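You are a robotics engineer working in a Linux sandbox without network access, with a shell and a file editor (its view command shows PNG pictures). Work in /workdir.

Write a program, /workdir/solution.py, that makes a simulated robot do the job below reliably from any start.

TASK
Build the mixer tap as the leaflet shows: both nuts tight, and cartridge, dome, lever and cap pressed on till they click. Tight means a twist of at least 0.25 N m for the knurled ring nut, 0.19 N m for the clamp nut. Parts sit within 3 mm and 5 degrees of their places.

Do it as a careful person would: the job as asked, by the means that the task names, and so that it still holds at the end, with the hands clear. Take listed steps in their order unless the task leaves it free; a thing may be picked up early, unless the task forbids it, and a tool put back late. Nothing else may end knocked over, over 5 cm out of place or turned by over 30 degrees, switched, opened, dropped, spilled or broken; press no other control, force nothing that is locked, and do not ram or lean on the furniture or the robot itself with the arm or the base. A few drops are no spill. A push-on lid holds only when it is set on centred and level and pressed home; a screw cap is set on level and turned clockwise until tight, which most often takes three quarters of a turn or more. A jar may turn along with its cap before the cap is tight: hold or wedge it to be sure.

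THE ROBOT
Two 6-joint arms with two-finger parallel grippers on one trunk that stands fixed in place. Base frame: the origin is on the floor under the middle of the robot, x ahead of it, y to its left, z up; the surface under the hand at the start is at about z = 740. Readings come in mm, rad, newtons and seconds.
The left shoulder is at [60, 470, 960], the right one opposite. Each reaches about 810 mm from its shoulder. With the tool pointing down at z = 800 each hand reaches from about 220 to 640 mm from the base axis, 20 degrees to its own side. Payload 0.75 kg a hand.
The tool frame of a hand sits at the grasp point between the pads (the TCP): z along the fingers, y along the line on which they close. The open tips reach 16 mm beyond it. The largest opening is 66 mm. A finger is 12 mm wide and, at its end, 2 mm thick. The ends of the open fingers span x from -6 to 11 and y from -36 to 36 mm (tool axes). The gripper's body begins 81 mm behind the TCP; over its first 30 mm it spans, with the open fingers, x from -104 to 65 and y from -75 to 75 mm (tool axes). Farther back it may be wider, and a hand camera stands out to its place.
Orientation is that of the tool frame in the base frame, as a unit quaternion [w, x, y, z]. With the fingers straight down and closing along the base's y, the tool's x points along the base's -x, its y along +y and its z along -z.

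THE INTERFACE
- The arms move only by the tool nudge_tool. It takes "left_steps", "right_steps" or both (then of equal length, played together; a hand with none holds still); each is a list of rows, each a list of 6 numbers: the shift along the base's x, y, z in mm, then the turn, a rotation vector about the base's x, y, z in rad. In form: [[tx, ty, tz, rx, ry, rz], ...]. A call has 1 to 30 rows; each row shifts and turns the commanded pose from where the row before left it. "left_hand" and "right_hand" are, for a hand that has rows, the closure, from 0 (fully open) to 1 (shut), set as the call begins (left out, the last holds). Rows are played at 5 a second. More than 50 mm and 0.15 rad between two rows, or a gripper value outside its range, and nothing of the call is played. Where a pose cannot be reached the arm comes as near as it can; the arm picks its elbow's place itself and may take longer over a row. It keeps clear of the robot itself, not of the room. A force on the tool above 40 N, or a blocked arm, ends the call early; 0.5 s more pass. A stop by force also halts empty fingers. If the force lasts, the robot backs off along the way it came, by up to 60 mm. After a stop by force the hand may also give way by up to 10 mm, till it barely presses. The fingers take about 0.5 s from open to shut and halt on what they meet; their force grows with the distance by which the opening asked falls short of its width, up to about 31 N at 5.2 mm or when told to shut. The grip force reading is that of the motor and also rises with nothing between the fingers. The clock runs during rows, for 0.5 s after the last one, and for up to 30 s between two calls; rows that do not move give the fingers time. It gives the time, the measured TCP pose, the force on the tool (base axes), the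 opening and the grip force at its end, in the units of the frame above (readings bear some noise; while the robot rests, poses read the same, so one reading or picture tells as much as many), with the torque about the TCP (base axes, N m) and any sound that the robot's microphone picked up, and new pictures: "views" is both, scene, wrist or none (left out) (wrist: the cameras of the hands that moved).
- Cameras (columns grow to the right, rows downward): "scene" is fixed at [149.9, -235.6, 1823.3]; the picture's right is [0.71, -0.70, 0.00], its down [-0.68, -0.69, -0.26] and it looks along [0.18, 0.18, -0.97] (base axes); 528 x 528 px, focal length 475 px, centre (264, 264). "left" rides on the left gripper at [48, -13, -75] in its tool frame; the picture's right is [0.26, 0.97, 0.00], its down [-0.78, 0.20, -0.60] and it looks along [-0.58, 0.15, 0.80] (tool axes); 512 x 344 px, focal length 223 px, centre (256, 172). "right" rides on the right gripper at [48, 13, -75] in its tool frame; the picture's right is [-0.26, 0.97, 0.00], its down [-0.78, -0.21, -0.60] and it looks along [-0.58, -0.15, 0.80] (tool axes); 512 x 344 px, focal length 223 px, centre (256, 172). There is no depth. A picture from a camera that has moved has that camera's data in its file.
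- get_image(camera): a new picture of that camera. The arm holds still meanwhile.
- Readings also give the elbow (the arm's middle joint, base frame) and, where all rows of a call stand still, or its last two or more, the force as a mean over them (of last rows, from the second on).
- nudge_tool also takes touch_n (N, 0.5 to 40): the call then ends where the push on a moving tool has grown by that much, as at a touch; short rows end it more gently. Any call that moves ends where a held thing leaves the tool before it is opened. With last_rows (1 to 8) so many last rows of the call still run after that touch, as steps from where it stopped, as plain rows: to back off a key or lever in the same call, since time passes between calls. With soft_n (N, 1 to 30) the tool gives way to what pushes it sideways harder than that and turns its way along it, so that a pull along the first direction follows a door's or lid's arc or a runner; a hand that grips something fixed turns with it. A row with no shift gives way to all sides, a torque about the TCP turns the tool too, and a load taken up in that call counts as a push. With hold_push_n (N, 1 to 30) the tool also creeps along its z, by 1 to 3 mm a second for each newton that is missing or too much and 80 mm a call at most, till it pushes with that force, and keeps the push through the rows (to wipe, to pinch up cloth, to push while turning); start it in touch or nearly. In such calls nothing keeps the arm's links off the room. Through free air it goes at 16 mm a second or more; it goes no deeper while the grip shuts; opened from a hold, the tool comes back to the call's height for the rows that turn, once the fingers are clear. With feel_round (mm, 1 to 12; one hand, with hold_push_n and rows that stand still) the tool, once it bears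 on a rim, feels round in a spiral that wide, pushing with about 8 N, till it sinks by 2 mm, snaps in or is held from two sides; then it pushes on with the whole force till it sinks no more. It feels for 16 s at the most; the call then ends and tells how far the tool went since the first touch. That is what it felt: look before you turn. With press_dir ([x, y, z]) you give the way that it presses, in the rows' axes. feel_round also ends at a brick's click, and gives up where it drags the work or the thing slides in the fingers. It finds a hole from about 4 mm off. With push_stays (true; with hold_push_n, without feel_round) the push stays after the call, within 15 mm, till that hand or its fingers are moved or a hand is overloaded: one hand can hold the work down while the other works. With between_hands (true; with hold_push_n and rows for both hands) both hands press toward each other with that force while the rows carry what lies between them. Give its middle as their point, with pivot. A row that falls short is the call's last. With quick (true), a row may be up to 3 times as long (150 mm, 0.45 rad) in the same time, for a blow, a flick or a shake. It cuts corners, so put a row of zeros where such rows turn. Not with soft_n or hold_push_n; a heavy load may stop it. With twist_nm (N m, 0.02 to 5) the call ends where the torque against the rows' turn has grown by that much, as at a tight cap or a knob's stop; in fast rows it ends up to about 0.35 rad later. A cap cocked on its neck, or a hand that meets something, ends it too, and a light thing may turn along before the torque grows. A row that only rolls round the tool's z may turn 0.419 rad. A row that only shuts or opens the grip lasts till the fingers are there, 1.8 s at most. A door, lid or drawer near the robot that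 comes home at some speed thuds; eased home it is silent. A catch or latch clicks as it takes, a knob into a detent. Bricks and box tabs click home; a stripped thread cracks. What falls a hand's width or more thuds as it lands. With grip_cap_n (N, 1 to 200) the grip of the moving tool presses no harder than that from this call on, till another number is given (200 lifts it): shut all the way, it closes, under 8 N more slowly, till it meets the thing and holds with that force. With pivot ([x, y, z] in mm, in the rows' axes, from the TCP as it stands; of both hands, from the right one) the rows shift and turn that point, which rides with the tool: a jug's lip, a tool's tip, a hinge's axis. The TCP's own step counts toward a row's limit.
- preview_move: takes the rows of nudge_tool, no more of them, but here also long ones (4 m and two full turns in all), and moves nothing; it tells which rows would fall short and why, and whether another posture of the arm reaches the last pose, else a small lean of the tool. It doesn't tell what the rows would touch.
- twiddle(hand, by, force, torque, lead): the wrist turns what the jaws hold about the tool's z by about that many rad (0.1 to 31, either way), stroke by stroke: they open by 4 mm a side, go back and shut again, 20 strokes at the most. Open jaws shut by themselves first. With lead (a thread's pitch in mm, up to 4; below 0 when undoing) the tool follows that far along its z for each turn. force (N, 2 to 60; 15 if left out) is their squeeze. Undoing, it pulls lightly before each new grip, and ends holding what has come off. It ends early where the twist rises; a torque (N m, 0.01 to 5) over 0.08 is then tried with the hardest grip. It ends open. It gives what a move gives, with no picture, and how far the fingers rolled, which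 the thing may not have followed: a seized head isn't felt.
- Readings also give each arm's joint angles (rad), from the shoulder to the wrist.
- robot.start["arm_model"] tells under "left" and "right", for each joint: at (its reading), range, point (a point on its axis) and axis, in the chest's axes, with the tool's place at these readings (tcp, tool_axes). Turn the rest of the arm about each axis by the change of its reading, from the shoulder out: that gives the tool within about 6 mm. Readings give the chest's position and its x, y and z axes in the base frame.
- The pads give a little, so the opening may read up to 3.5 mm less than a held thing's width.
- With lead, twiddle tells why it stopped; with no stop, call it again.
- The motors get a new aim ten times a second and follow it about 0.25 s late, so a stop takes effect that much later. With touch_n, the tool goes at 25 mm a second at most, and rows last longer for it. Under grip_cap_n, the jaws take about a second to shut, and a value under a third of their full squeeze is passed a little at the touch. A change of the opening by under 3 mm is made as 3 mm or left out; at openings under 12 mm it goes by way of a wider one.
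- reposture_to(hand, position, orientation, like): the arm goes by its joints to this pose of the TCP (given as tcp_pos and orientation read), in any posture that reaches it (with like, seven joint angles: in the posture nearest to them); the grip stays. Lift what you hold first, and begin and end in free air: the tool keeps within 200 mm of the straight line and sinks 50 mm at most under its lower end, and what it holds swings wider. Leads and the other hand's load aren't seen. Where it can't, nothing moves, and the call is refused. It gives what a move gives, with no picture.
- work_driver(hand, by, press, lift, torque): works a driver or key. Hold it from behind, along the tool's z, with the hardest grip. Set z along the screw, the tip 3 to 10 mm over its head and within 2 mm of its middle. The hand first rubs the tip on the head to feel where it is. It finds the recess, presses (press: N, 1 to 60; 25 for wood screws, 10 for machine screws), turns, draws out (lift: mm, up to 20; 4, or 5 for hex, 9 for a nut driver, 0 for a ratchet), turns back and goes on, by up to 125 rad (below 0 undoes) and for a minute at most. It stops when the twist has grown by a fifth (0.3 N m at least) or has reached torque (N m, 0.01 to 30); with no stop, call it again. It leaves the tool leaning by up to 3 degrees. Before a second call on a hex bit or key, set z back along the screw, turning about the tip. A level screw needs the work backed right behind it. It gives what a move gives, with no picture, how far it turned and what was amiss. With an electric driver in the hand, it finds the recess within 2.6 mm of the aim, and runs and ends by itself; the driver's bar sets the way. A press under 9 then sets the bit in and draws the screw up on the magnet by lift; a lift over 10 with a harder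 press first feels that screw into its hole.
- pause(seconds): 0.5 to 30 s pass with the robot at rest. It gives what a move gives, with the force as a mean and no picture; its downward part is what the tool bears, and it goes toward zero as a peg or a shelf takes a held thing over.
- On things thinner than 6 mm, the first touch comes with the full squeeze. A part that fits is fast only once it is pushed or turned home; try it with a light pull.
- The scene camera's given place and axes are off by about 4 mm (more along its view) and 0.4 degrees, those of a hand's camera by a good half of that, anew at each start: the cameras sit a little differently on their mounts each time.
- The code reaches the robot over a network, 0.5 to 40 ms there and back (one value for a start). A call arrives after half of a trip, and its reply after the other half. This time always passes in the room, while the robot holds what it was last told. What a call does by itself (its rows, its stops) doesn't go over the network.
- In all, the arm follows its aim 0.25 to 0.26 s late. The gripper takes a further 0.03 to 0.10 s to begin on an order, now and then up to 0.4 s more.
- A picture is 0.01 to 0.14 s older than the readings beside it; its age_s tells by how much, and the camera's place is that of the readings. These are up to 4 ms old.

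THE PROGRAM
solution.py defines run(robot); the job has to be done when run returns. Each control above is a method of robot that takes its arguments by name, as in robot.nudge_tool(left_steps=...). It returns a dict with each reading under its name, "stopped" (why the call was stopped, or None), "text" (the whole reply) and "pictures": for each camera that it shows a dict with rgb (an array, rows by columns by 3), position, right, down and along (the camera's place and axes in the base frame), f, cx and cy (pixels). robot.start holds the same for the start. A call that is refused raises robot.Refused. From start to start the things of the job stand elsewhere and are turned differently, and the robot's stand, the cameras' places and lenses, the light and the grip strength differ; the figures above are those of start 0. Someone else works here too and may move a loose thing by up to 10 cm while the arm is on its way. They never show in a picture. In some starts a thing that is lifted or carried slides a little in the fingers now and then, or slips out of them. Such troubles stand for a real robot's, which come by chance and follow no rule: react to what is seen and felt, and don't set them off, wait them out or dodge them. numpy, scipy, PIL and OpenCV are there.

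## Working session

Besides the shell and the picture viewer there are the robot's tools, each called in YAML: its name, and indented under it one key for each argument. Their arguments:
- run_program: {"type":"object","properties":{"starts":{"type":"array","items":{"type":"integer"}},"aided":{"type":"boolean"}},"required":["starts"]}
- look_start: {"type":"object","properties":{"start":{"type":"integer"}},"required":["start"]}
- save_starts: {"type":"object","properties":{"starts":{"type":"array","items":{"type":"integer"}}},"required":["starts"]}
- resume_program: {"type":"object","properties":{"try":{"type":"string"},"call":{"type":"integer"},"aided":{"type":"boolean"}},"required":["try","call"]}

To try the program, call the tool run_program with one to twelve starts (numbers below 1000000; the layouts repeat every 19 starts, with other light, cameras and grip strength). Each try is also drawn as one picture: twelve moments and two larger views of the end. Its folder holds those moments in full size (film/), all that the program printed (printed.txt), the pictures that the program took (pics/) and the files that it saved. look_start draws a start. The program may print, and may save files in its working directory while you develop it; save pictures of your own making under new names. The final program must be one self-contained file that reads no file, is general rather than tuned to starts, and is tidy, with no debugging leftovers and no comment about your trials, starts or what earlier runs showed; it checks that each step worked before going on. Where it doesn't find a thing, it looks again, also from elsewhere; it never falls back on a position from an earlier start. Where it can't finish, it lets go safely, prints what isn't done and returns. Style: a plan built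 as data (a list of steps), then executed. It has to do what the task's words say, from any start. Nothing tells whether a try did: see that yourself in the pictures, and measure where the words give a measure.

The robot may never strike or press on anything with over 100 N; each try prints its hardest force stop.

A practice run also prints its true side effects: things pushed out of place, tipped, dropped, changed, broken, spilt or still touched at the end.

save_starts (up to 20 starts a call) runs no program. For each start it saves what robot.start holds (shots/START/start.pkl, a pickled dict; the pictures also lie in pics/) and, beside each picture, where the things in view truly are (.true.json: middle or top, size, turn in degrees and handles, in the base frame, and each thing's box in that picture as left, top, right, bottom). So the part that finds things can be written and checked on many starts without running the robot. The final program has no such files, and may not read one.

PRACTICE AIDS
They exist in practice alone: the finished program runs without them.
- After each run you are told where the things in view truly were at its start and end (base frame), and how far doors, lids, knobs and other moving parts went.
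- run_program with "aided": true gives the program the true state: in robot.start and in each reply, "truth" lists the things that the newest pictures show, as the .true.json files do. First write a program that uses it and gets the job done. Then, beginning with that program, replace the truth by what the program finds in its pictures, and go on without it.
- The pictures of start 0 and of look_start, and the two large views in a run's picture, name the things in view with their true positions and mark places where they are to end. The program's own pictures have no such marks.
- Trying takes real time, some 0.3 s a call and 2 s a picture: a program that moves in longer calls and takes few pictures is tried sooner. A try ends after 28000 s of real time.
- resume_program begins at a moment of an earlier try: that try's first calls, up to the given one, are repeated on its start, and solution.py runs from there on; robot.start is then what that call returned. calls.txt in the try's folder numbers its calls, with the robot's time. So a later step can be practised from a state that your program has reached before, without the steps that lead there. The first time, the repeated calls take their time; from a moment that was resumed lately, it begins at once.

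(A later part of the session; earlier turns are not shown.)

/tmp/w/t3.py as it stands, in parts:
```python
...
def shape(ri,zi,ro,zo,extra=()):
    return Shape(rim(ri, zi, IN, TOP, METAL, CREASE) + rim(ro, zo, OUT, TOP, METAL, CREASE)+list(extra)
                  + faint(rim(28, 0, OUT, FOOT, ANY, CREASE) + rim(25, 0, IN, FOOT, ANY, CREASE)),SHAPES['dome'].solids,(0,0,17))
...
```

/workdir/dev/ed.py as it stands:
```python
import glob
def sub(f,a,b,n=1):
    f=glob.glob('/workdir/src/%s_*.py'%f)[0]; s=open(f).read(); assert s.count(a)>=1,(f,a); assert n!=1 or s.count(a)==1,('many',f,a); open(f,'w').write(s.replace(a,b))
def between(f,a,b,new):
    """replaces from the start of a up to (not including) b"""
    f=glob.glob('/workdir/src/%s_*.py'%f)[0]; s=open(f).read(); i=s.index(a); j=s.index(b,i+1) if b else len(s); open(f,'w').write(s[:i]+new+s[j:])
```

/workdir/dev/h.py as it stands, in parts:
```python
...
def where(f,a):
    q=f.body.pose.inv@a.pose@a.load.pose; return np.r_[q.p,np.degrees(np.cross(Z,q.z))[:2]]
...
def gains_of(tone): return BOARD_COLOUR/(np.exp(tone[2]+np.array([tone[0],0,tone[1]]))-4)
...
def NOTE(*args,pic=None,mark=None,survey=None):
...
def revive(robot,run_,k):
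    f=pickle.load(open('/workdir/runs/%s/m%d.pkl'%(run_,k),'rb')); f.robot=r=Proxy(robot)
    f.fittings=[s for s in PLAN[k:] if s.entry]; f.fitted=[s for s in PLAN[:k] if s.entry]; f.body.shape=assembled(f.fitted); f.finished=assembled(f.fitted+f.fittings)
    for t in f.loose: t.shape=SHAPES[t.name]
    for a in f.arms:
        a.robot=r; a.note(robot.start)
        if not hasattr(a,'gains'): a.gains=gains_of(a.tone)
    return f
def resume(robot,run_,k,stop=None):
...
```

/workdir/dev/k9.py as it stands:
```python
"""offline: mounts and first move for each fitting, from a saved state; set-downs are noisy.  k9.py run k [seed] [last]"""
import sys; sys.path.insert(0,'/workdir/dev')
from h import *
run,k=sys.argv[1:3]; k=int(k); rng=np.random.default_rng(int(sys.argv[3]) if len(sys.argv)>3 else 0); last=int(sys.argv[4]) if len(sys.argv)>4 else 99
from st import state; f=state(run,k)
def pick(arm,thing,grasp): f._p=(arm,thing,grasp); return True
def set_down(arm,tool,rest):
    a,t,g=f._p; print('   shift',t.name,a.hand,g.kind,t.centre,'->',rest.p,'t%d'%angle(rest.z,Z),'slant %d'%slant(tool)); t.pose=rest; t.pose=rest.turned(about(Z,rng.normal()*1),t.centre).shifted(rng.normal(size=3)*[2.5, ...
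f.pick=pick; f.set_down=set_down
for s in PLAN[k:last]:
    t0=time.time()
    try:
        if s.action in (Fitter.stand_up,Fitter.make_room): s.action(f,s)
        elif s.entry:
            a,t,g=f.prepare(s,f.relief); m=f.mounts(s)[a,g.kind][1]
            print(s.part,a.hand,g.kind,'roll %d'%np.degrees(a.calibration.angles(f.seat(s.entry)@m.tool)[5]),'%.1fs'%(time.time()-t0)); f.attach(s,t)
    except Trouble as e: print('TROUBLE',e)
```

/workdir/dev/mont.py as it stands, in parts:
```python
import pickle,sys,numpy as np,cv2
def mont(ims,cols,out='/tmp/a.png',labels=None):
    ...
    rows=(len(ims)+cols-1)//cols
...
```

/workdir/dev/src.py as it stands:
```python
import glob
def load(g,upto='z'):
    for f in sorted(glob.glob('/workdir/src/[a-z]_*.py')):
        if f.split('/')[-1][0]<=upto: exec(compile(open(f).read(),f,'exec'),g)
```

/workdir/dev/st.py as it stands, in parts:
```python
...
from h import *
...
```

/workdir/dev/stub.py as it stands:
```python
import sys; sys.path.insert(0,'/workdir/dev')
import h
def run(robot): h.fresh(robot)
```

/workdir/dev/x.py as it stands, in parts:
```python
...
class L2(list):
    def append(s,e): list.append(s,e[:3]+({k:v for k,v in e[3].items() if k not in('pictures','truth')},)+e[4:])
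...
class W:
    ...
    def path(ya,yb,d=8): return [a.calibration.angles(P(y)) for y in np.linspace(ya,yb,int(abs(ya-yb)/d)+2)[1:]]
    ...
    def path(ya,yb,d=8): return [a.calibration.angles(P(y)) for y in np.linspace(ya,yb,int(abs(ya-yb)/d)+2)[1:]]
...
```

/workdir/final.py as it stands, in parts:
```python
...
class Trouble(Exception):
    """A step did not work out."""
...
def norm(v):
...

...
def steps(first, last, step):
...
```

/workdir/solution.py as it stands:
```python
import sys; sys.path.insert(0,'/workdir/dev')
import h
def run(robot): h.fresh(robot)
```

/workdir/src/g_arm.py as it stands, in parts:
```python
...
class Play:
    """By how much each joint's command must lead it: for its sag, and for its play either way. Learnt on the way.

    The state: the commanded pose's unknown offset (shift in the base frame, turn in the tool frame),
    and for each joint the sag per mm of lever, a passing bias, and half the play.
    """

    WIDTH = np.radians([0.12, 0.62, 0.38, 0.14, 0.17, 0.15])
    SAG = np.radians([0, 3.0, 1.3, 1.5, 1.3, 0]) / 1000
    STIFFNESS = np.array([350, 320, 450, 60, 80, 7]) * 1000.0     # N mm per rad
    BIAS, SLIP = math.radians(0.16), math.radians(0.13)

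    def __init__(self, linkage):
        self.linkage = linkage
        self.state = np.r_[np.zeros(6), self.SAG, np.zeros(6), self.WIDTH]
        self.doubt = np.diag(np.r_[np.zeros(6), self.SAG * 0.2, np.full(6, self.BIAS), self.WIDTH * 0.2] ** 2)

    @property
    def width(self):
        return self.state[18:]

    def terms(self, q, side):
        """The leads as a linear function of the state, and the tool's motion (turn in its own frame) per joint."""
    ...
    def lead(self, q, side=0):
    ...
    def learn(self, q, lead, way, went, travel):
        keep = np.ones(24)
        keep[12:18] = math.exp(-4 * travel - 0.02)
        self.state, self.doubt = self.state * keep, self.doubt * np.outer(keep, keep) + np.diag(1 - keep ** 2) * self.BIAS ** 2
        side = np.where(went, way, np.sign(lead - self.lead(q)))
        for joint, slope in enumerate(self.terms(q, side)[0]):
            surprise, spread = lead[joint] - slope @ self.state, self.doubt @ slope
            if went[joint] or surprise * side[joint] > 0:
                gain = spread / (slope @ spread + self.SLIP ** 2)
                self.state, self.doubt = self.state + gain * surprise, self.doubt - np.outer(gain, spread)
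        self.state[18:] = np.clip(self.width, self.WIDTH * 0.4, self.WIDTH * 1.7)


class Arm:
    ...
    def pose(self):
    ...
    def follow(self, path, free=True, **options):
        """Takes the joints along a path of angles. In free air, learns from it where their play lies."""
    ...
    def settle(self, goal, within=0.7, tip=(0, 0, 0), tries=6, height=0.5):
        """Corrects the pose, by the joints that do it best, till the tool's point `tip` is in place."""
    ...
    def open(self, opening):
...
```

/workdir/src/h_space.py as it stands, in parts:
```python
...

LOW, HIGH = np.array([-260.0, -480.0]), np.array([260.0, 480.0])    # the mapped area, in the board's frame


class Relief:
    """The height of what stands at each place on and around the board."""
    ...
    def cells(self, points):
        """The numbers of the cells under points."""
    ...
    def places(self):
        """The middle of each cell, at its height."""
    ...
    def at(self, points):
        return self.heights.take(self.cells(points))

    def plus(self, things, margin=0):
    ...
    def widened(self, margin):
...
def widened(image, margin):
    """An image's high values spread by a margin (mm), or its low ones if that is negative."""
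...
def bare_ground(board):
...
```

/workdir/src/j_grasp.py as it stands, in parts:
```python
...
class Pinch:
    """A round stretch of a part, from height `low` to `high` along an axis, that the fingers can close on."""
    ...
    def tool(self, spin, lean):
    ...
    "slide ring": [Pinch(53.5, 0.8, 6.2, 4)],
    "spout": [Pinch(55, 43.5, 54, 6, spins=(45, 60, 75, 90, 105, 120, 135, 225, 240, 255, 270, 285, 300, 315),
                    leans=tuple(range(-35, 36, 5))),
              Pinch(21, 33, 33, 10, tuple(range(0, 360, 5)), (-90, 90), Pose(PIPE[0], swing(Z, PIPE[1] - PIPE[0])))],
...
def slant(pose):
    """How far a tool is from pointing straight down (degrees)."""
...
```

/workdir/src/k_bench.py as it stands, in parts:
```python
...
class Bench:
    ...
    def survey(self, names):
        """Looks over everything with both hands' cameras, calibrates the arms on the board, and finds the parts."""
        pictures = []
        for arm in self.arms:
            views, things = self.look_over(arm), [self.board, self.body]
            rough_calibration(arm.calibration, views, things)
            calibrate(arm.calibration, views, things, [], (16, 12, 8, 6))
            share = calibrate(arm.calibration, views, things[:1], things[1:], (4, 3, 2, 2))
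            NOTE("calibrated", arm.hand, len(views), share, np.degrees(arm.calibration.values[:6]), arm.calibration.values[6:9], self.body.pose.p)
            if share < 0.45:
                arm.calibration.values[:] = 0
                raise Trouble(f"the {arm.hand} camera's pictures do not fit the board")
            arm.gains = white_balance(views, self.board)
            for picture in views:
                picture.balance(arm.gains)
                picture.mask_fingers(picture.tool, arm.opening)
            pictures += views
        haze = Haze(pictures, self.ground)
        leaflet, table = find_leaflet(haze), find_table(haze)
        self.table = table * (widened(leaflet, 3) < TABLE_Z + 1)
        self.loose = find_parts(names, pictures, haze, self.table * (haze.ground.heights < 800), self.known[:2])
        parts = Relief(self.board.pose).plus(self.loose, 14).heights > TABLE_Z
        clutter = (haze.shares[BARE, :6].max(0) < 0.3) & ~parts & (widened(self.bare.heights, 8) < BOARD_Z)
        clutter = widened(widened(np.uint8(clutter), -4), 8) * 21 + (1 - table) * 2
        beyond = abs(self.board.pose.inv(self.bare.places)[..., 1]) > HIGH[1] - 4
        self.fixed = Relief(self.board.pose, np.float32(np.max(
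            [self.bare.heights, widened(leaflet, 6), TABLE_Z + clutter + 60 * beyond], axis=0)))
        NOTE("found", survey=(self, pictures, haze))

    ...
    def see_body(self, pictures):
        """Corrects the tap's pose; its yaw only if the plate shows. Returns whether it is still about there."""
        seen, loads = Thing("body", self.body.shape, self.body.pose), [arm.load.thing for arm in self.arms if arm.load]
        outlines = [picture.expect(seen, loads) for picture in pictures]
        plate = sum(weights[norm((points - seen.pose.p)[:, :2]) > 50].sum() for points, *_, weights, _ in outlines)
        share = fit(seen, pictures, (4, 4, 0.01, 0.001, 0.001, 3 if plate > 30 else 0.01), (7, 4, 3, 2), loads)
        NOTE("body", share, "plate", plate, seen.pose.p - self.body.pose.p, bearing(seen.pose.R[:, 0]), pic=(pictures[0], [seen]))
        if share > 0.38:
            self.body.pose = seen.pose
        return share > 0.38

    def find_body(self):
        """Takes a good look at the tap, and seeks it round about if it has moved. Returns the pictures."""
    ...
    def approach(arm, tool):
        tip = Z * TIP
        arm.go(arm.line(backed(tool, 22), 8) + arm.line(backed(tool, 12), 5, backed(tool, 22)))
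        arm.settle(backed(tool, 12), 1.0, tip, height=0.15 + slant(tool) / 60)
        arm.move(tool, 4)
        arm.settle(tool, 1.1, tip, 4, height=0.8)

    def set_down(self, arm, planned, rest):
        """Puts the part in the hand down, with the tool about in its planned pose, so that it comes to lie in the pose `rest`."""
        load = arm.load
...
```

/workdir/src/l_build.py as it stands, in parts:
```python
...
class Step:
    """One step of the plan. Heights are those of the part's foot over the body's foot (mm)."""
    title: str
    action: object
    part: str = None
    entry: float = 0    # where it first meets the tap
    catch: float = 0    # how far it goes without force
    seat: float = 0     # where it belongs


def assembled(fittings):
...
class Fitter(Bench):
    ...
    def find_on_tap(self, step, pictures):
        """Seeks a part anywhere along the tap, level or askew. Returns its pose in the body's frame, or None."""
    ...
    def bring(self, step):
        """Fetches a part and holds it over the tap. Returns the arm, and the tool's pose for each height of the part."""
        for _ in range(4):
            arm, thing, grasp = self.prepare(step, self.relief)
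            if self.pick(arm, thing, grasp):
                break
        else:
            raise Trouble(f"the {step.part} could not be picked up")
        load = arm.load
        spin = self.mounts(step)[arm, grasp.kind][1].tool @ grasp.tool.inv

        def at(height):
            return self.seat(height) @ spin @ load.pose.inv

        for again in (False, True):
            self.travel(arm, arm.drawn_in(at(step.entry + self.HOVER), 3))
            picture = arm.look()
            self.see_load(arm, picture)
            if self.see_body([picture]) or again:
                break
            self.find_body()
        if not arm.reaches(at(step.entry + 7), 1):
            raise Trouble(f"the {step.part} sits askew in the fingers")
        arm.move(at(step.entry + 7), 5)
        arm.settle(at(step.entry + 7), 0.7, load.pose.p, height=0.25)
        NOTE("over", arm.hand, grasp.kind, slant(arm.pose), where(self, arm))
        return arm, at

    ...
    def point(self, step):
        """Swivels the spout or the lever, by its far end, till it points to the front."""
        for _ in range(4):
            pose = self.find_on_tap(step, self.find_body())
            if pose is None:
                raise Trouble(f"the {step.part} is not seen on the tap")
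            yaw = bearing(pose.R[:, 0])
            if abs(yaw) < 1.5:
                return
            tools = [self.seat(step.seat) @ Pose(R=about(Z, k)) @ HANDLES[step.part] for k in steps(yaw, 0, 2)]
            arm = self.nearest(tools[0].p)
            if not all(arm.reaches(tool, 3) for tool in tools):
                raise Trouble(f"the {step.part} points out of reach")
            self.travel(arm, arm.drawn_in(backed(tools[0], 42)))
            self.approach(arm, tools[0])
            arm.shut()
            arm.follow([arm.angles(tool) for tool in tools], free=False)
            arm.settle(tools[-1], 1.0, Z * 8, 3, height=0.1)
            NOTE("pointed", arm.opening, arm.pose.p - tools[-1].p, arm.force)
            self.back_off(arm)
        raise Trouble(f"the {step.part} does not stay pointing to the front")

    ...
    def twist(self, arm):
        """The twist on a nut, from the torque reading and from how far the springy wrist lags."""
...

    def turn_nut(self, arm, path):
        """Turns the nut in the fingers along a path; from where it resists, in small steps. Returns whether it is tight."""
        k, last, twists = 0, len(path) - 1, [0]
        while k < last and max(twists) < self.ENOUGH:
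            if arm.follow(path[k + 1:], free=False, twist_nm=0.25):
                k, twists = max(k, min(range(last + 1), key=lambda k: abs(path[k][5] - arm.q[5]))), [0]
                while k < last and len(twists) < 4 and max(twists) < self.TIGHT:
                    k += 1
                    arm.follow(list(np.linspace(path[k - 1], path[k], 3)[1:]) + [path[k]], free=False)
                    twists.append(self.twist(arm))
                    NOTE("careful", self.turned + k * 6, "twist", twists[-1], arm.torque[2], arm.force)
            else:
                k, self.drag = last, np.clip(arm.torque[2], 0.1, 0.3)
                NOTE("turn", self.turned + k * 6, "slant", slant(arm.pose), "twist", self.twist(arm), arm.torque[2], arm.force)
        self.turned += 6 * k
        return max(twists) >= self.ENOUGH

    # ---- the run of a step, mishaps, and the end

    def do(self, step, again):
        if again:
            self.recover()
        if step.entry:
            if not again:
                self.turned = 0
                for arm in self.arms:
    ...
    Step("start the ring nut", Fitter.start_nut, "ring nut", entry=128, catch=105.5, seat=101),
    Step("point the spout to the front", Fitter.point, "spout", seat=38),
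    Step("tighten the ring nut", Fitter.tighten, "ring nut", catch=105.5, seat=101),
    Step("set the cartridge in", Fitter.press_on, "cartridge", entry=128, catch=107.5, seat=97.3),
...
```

```bash
cd /workdir
cat > /tmp/e.py <<'E'
import sys; sys.path.insert(0,'/workdir/dev')
from ed import *
sub('h','''# the mapped area, in the board's frame
''','''# the mapped area, in the board's frame
TRUNK_X, TRUNK_Z = 197.0, 850.0     # the hands keep this far in front of the robot's own stand, or over it
''')
sub('h','''        return self.heights.take(self.cells(points))
''','''        heights = self.heights.take(self.cells(points))
        return np.where(points[..., 0] < TRUNK_X, np.maximum(heights, TRUNK_Z), heights)
''')
between('g','''        side = np.where(went, way, np.sign(lead - self.lead(q)))''','''            surprise, spread''','''        side = np.where(went, way, np.sign(lead - self.lead(q)))
        slopes = self.terms(q, side)[0]
        usual = np.sqrt((slopes @ self.doubt * slopes).sum(1) + self.SLIP ** 2)
        if np.any((lead - slopes @ self.state) * side > 7 * usual):
            NOTE("   jump", np.degrees(lead - slopes @ self.state), np.degrees(usual))
            self.doubt[:6, :6] += np.diag(self.JUMP ** 2)
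        for joint, slope in enumerate(slopes):
''')
sub('g','''    BIAS, SLIP = math.radians(0.16), math.radians(0.13)
''','''    BIAS, SLIP = math.radians(0.16), math.radians(0.13)
    JUMP = np.r_[15, 15, 15, np.radians([3, 3, 3])]               # of the offset, where the robot has changed the command itself
''')
sub('j','''Pinch(55, 43.5, 54, 6, spins=(45, 60, 75, 90, 105, 120, 135, 225, 240, 255, 270, 285, 300, 315),
                    leans=tuple(range(-35, 36, 5))),''','''Pinch(55, 43.5, 54, 6, spins=(90, 270), leans=tuple(range(-35, 36, 5))),''')
sub('k','''        arm.settle(tool, 1.1, tip, 4, height=0.8)
''','''        arm.settle(tool, 1.1, tip, 4, height=0.8)
        if norm(arm.pose(tip) - tool(tip)) > 5:
            raise Trouble(f"the {arm.hand} hand does not get to its place")
''')
sub('k','''        if share > 0.38:
            self.body.pose = seen.pose
        return share > 0.38
''','''        if share > 0.3:
            self.body.pose = seen.pose
        return share > 0.3
''')
E
python3 /tmp/e.py; mkdir -p /tmp/w; cd /tmp/w; export OMP_NUM_THREADS=1 OPENBLAS_NUM_THREADS=1; for r in 036_57 036_61 036_66 036_67 036_68 036_69 036_70 036_65 035_40 035_41 035_44 035_49; do echo $r; done | xargs -P2 -I{} sh -c 'python3 /workdir/dev/k9.py {} 5 0 7 > {}.txt 2>&1'; tail -n 20 03*.txt | cut -c1-150
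```

```text
==> 035_40.txt <==
TROUBLE there is no way to take hold of the limiter ring
TROUBLE there is no way to take hold of the spout

==> 035_41.txt <==
TROUBLE there is no way to take hold of the dome
spout right (0, -5, 270) roll 124 0.1s

==> 035_44.txt <==
Traceback (most recent call last):
  File "/workdir/dev/k9.py", line 5, in <module>
    from st import state; f=state(run,k)
                            ~~~~~^^^^^^^
  File "/workdir/dev/st.py", line 4, in state
    f=pickle.load(open(glob.glob('/workdir/runs/'+run.replace('_','_start'))[0]+'/m%d.pkl'%k,'rb')); f.fittings=[s for s in PLAN[k:] if s.entry]; f.fi
                  ~~~~^^^^^^^^^^^^^^^^^^^^^^^^^^^^^^^^^^^^^^^^^^^^^^^^^^^^^^^^^^^^^^^^^^^^^^^^^^^^
FileNotFoundError: [Errno 2] No such file or directory: '/workdir/runs/035_start44/m5.pkl'

==> 035_49.txt <==
Traceback (most recent call last):
  File "/workdir/dev/k9.py", line 5, in <module>
    from st import state; f=state(run,k)
                            ~~~~~^^^^^^^
  File "/workdir/dev/st.py", line 4, in state
    f=pickle.load(open(glob.glob('/workdir/runs/'+run.replace('_','_start'))[0]+'/m%d.pkl'%k,'rb')); f.fittings=[s for s in PLAN[k:] if s.entry]; f.fi
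                  ~~~~^^^^^^^^^^^^^^^^^^^^^^^^^^^^^^^^^^^^^^^^^^^^^^^^^^^^^^^^^^^^^^^^^^^^^^^^^^^^
FileNotFoundError: [Errno 2] No such file or directory: '/workdir/runs/035_start49/m5.pkl'

==> 036_57.txt <==
TROUBLE there is no way to take hold of the dome
TROUBLE there is no way to take hold of the spout

==> 036_61.txt <==
TROUBLE there is no way to take hold of the limiter ring
spout right (0, -10, 270) roll 127 0.1s

==> 036_65.txt <==
TROUBLE there is no way to take hold of the limiter ring
spout right (0, -5, 270) roll 124 0.1s

==> 036_66.txt <==
TROUBLE there is no way to take hold of the dome
TROUBLE there is no way to take hold of the spout

==> 036_67.txt <==
spout right (0, -10, 270) roll 126 0.1s

==> 036_68.txt <==
TROUBLE there is no way to take hold of the limiter ring
TROUBLE there is no way to take hold of the spout

==> 036_69.txt <==
spout right (0, 0, 270) roll 135 0.1s

==> 036_70.txt <==
TROUBLE there is no way to take hold of the spout
```

```bash
cd /workdir; grep -n "LOW\|HIGH" src/*.py | cut -c1-170; cat > /tmp/e.py <<'E'
import sys; sys.path.insert(0,'/workdir/dev')
from ed import *
sub('h','''        heights = self.heights.take(self.cells(points))
        return np.where(points[..., 0] < TRUNK_X, np.maximum(heights, TRUNK_Z), heights)
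''','''        return self.heights.take(self.cells(points))
''')
sub('h','np.array([-260.0, -480.0])','np.array([-296.0, -480.0])')
sub('k','''        self.fixed = Relief(self.board.pose, np.float32(np.max(
            [self.bare.heights, widened(leaflet, 6), TABLE_Z + clutter + 60 * beyond], axis=0)))
''','''        trunk = TRUNK_Z * (self.bare.places[..., 0] < TRUNK_X)
        self.fixed = Relief(self.board.pose, np.float32(np.max(
            [self.bare.heights, widened(leaflet, 6), TABLE_Z + clutter + 60 * beyond, trunk], axis=0)))
''')
E
python3 /tmp/e.py
cat >> dev/h.py <<'E'
def upgrade(f):
    if f.board is not None and f.fixed.heights.shape[0]!=Relief.SIZE[0]:
        n=Relief.SIZE[0]-f.fixed.heights.shape[0]; f.bare=bare_ground(f.board.pose); f.table=np.pad(f.table,((n,0),(0,0)))
        f.fixed=Relief(f.board.pose,np.float32(np.maximum(np.pad(f.fixed.heights,((n,0),(0,0)),'edge'),TRUNK_Z*(f.bare.places[...,0]<TRUNK_X))))
    return f
E
sed -i 's/^    return f$/    return upgrade(f)/' dev/st.py; python3 - <<'E'
s=open('/workdir/dev/h.py').read()
s=s.replace("gains_of(a.tone)\n    return f","gains_of(a.tone)\n    return upgrade(f)")
open('/workdir/dev/h.py','w').write(s)
E
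cd /tmp/w; rm -f 03*.txt; export OMP_NUM_THREADS=1 OPENBLAS_NUM_THREADS=1; for r in 036_57 036_61 036_66 036_67 036_68 036_69 036_70 036_65 035_40 035_41; do echo $r; done | xargs -P2 -I{} sh -c 'python3 /workdir/dev/k9.py {} 5 0 7 > {}.txt 2>&1'; tail -n 20 03*.txt | cut -c1-150 | grep .
```

```text
src/h_space.py:5:LOW, HIGH = np.array([-260.0, -480.0]), np.array([260.0, 480.0])    # the mapped area, in the board's frame
src/h_space.py:13:    SIZE = ((HIGH - LOW) / CELL).astype(int)
src/h_space.py:16:        self.board, self.scale = board, np.float32(np.c_[board.R.T[:2, :2], board.inv.p[:2] - LOW] / self.CELL)
src/h_space.py:28:        local = LOW + (grid(*map(np.arange, self.SIZE)) + 0.5) * self.CELL
src/i_find.py:5:PALE, BLACK, WHITE, SCARLET, YELLOW, AZURE, BARE, EVERY = range(8)
src/i_find.py:6:COLOURS = {"base seal": BLACK, "cap": BLACK, "slide ring": WHITE, "limiter ring": SCARLET, "clamp nut": YELLOW, "cartridge": AZURE}
src/i_find.py:58:                first = ground.board([*LOW + Relief.CELL / 2, TABLE_Z - BOARD_Z + layer * self.LAYER]) - picture.camera.p
src/k_bench.py:129:        beyond = abs(self.board.pose.inv(self.bare.places)[..., 1]) > HIGH[1] - 4
==> 035_40.txt <==
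   shift limiter ring right (0, -45, 0) [ 355.  -181.   754.9] -> [ 386.9 -189.4  756. ] t0 slant 44
   shift spout right (1, -90, 95) [ 626.1 -289.8  763. ] -> [ 282.  -177.1  768.1] t90 slant 7
   shift spout right (1, -90, 70) [ 315.6 -233.8  763.1] -> [ 314.2 -240.5  743.3] t6 slant 46
spout right (0, 10, 90) roll -52 3.5s
==> 035_41.txt <==
   shift dome right (0, -25, 0) [ 344.7 -133.   767.2] -> [ 420.2 -230.2  756. ] t0 slant 25
spout right (0, -5, 270) roll 124 0.1s
==> 036_57.txt <==
   shift dome right (0, -30, 0) [ 294.5 -120.1  769.1] -> [ 415.7 -230.7  756. ] t0 slant 30
   shift spout right (1, -90, 90) [ 579.4 -283.4  763. ] -> [ 543.4 -236.1  768.1] t90 slant 4
   shift spout right (1, -90, 75) [ 560.8 -299.1  763.1] -> [ 588.6 -241.   743.3] t6 slant 51
spout right (0, -5, 270) roll 137 3.2s
==> 036_61.txt <==
   shift limiter ring right (0, -30, 0) [351.7 -61.8 751.8] -> [320.8 -54.  740. ] t0 slant 30
spout right (0, -10, 270) roll 127 0.1s
==> 036_65.txt <==
   shift limiter ring right (0, -30, 0) [ 349.2 -148.5  752.2] -> [ 330.8 -224.8  740. ] t0 slant 30
spout right (0, -5, 270) roll 124 0.1s
==> 036_66.txt <==
   shift dome right (0, -30, 0) [293.4 -47.3 767.7] -> [259.9 -97.8 740. ] t0 slant 29
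   shift spout right (0, 0, 270) [ 474.  -178.7  789.5] -> [ 260.1 -178.3  743.3] t6 slant 6
spout right (0, -20, 270) roll 133 0.9s
==> 036_67.txt <==
   shift limiter ring right (0, 0, 0) [387.4 -70.5 760.2] -> [331.2  -3.2 740. ] t0 slant 0
spout right (0, -10, 270) roll 126 0.1s
==> 036_68.txt <==
   shift limiter ring right (0, 0, 0) [377.  -68.9 760.1] -> [ 392.1 -160.4  756. ] t0 slant 0
   shift spout right (1, -90, 355) [ 552.5 -298.4  780. ] -> [ 648.9 -376.9  743.3] t6 slant 4
spout right (0, 20, 90) roll -56 0.8s
==> 036_69.txt <==
spout right (0, 0, 270) roll 135 0.1s
==> 036_70.txt <==
   shift cap right (0, 0, 0) [369.4 -78.6 762. ] -> [ 322.2 -109.2  740. ] t0 slant 0
   shift spout right (0, 0, 270) [ 524.4 -225.4  788.8] -> [ 621.9 -376.5  743.3] t6 slant 6
spout right (0, -20, 270) roll 126 0.8s
```

```bash
cd /workdir; cat > /tmp/e.py <<'E'
import sys; sys.path.insert(0,'/workdir/dev')
from ed import *
sub('l','''    seat: float = 0     # where it belongs
''','''    seat: float = 0     # where it belongs
    yaw: float = 0      # how far to the left of the front it is to point (degrees)
''')
sub('l','''        for _ in range(4):
            pose = self.find_on_tap(step, self.find_body())''','''        for leeway in (0.8, 1.1, 1.5, 2):
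            pose = self.find_on_tap(step, self.find_body())''')
sub('l','''            if abs(yaw) < 1.5:
''','''            if abs(yaw - step.yaw) < leeway:
''')
sub('l','for k in steps(yaw, 0, 2)]','for k in steps(yaw, step.yaw, 2)]')
sub('l','''    Step("point the spout to the front", Fitter.point, "spout", seat=38),
''','''    Step("point the spout to the front", Fitter.point, "spout", seat=38, yaw=1),     # the nut drags it back a little
''')
between('l','    def turn_nut(self','    # ---- the run of a step','''    def turn_nut(self, arm, path):
        """Turns the nut in the fingers along a path; from where it resists, in half steps. Returns whether it is tight."""
        path = [q for a, b in zip(path, path[1:]) for q in (a, (a + b) / 2)] + path[-1:]
        k, last, twists = 0, len(path) - 1, [0]
        while k < last and max(twists) < self.ENOUGH:
            if arm.follow(path[:k:-2][::-1], free=False, twist_nm=0.25):
                k, twists = max(k, min(range(last + 1), key=lambda k: abs(path[k][5] - arm.q[5]))), [0]
                while k < last and len(twists) < 7 and max(twists) < self.TIGHT:
                    k += 1
                    arm.follow([path[k]] * 3, free=False)
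                    twists.append(self.twist(arm))
                    NOTE("careful", self.turned + k * 3, "twist", twists[-1], arm.torque[2], arm.force)
            else:
                k, self.drag = last, np.clip(arm.torque[2], 0.1, 0.3)
                NOTE("turn", self.turned + k * 3, "slant", slant(arm.pose), "twist", self.twist(arm), arm.torque[2], arm.force)
        self.turned += 3 * k
        return max(twists) >= self.ENOUGH

''')
E
python3 /tmp/e.py; grep -n "def steps" -A6 src/*.py; grep -h "careful" runs/03[56]*/log.txt | cut -c1-80; cat solution.py
```

```text
src/b_shapes.py:71:def steps(first, last, step):
src/b_shapes.py-72-    return np.linspace(first, last, int(np.max(np.abs(np.subtract(last, first))) / step) + 2)
src/b_shapes.py-73-
src/b_shapes.py-74-
src/b_shapes.py-75-def grid(*axes):
src/b_shapes.py-76-    return np.stack(np.meshgrid(*axes, indexing="ij"), -1).reshape(-1, len(axes))
src/b_shapes.py-77-
1033.3 careful 1188 twist 0.45 0.41 [14.5 11.5 2.0] 
1034.7 careful 1194 twist 0.57 0.55 [15.9 12.7 2.2] 
1321.2 careful 1086 twist 0.40 0.39 [-13.8 -13.7 -0.3] 
1322.5 careful 1092 twist 0.50 0.51 [-4.2 -4.5 2.1] 
738.1 careful 1050 twist 0.02 0.08 [10.5 9.7 7.9] 
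739.4 careful 1056 twist 0.05 0.08 [-11.8 -11.1 2.9] 
740.7 careful 1062 twist 0.05 0.12 [-3.9 -3.7 8.7] 
744.1 careful 1104 twist 0.56 0.57 [8.4 7.7 8.0] 
1004.3 careful 1092 twist 0.46 0.39 [7.2 6.2 1.2] 
801.1 careful 1110 twist 0.29 0.29 [15.8 16.6 -0.4] 
802.7 careful 1116 twist 0.29 0.29 [7.8 9.6 -6.7] 
804.3 careful 1122 twist 0.42 0.43 [7.9 8.3 -5.6] 
1090.0 careful 1086 twist 0.31 0.34 [-7.5 -7.2 -4.3] 
1091.5 careful 1092 twist 0.35 0.40 [-11.9 -13.0 -6.1] 
1093.0 careful 1098 twist 0.47 0.54 [-0.6 -2.2 -6.9] 
830.2 careful 1098 twist 0.35 0.38 [-9.5 -9.7 2.7] 
831.7 careful 1104 twist 0.42 0.45 [16.4 12.5 1.0] 
833.2 careful 1110 twist 0.50 0.53 [-14.3 -13.1 1.9] 
1112.9 careful 1086 twist 0.36 0.35 [-5.7 -5.3 2.3] 
1114.5 careful 1092 twist 0.41 0.40 [16.8 12.4 2.1] 
1116.0 careful 1098 twist 0.26 0.24 [16.1 13.0 1.3] 
831.4 careful 1098 twist 0.37 0.40 [17.0 13.4 0.2] 
832.9 careful 1104 twist 0.32 0.33 [2.8 2.3 -5.4] 
834.5 careful 1110 twist 0.45 0.50 [8.9 7.4 -5.7] 
1120.8 careful 1086 twist 0.31 0.31 [3.8 2.5 6.1] 
1122.3 careful 1092 twist 0.38 0.37 [-13.0 -11.1 6.2] 
1123.8 careful 1098 twist 0.37 0.35 [-7.4 -8.4 6.9] 
872.5 careful 1128 twist 0.38 0.37 [-6.6 -9.7 2.1] 
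874.1 careful 1134 twist 0.73 0.77 [-8.9 -12.4 0.9] 
1278.2 careful 1146 twist 0.36 0.37 [17.6 17.1 0.4] 
1279.8 careful 1152 twist 0.71 0.74 [16.3 14.5 1.0] 
906.0 careful 1104 twist 0.53 0.53 [-12.9 -11.7 2.4] 
1266.0 careful 1092 twist 0.46 0.43 [-14.1 -12.4 5.0] 
825.9 careful 1098 twist 0.46 0.46 [-9.5 -10.9 -7.4] 
1155.9 careful 1092 twist 0.70 0.79 [-0.2 -1.2 2.9] 
727.1 careful 1146 twist 0.48 0.49 [9.9 8.2 0.8] 
1091.7 careful 1104 twist 0.45 0.48 [-14.4 -14.2 2.8] 
1056.2 careful 1092 twist 0.37 0.41 [13.1 11.8 2.5] 
1057.8 careful 1098 twist 0.52 0.63 [15.6 13.2 0.1] 
1409.5 careful 1092 twist 0.68 0.78 [-3.2 -5.9 7.9] 
import sys; sys.path.insert(0,'/workdir/dev')
import h
def run(robot): h.fresh(robot)
```

```bash
cd /workdir; for r in 61 65 68; do grep -h "careful\| turn \|torque grew\|STEP tighten" runs/036_start$r/log.txt | cut -c1-90 | awk '/STEP/{print;n=0;next} /turn/{n++; if(n<3||n>6)print;next} {print}' ; done 2>/dev/null | head -70
```

```text
697.8 STEP tighten the ring nut (10) cpu 87 calls 336
739.1 turn 438 slant 0.07 twist 0.02 0.06 [-1.6 -1.6 6.1] 
770.9 turn 726 slant 0.30 twist -0.01 0.03 [-9.0 -7.1 1.2] 
828.7    !! stopped in row 15 (right hand): the torque grew by the amount asked; the comma
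830.2 careful 1098 twist 0.35 0.38 [-9.5 -9.7 2.7] 
831.7 careful 1104 twist 0.42 0.45 [16.4 12.5 1.0] 
833.2 careful 1110 twist 0.50 0.53 [-14.3 -13.1 1.9] 
976.1 STEP tighten the clamp nut (14) cpu 94 calls 454
1024.7 turn 396 slant 0.25 twist -0.00 0.07 [-12.6 -9.6 -16.0] 
1056.0 turn 684 slant 0.17 twist 0.01 0.07 [-6.8 -5.1 -13.9] 
1111.4    !! stopped in row 19 (right hand): the torque grew by the amount asked; the comm
1112.9 careful 1086 twist 0.36 0.35 [-5.7 -5.3 2.3] 
1114.5 careful 1092 twist 0.41 0.40 [16.8 12.4 2.1] 
1116.0 careful 1098 twist 0.26 0.24 [16.1 13.0 1.3] 
685.2 STEP tighten the ring nut (10) cpu 85 calls 330
734.1 turn 366 slant 0.70 twist -0.02 0.01 [-7.7 -7.9 -2.1] 
767.2 turn 654 slant 0.37 twist -0.00 0.05 [13.9 11.2 5.1] 
829.8    !! stopped in row 26 (right hand): the torque grew by the amount asked; the comma
831.4 careful 1098 twist 0.37 0.40 [17.0 13.4 0.2] 
832.9 careful 1104 twist 0.32 0.33 [2.8 2.3 -5.4] 
834.5 careful 1110 twist 0.45 0.50 [8.9 7.4 -5.7] 
970.7 STEP tighten the clamp nut (14) cpu 92 calls 452
1018.1 turn 366 slant 0.57 twist -0.01 0.06 [0.0 -0.4 1.7] 
1054.2 turn 654 slant 0.52 twist 0.01 0.07 [12.5 11.1 -2.0] 
1119.2    !! stopped in row 24 (right hand): the torque grew by the amount asked; the comm
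1120.8 careful 1086 twist 0.31 0.31 [3.8 2.5 6.1] 
1122.3 careful 1092 twist 0.38 0.37 [-13.0 -11.1 6.2] 
1123.8 careful 1098 twist 0.37 0.35 [-7.4 -8.4 6.9] 
657.8 STEP tighten the ring nut (10) cpu 79 calls 331
689.2 turn 198 slant 9.76 twist -0.04 0.04 [-12.2 -15.2 -0.8] 
706.8 turn 318 slant 9.74 twist -0.03 0.03 [0.7 -0.3 2.9] 
790.1 turn 918 slant 9.52 twist 0.01 0.11 [-7.1 -8.5 -0.1] 
808.8 turn 1038 slant 9.46 twist -0.01 0.07 [-15.1 -16.8 -1.5] 
824.3    !! stopped in row 10 (right hand): the torque grew by the amount asked; the comma
825.9 careful 1098 twist 0.46 0.46 [-9.5 -10.9 -7.4] 
972.3 STEP tighten the clamp nut (14) cpu 88 calls 467
1008.9 turn 138 slant 14.84 twist -0.01 0.11 [-11.2 -12.5 0.1] 
1030.4 turn 258 slant 14.46 twist -0.02 0.11 [-11.2 -14.3 0.9] 
1117.7 turn 876 slant 14.88 twist -0.01 0.10 [-14.2 -17.4 -0.8] 
1138.0 turn 996 slant 14.53 twist -0.02 0.08 [-14.1 -14.9 -0.5] 
1154.3    !! stopped in row 16 (right hand): the torque grew by the amount asked; the comm
1155.9 careful 1092 twist 0.70 0.79 [-0.2 -1.2 2.9] 
--
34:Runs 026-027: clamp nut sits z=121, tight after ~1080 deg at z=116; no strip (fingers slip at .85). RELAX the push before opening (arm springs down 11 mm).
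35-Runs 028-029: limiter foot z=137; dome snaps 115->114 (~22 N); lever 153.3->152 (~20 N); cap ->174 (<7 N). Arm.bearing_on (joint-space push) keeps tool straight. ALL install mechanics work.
```

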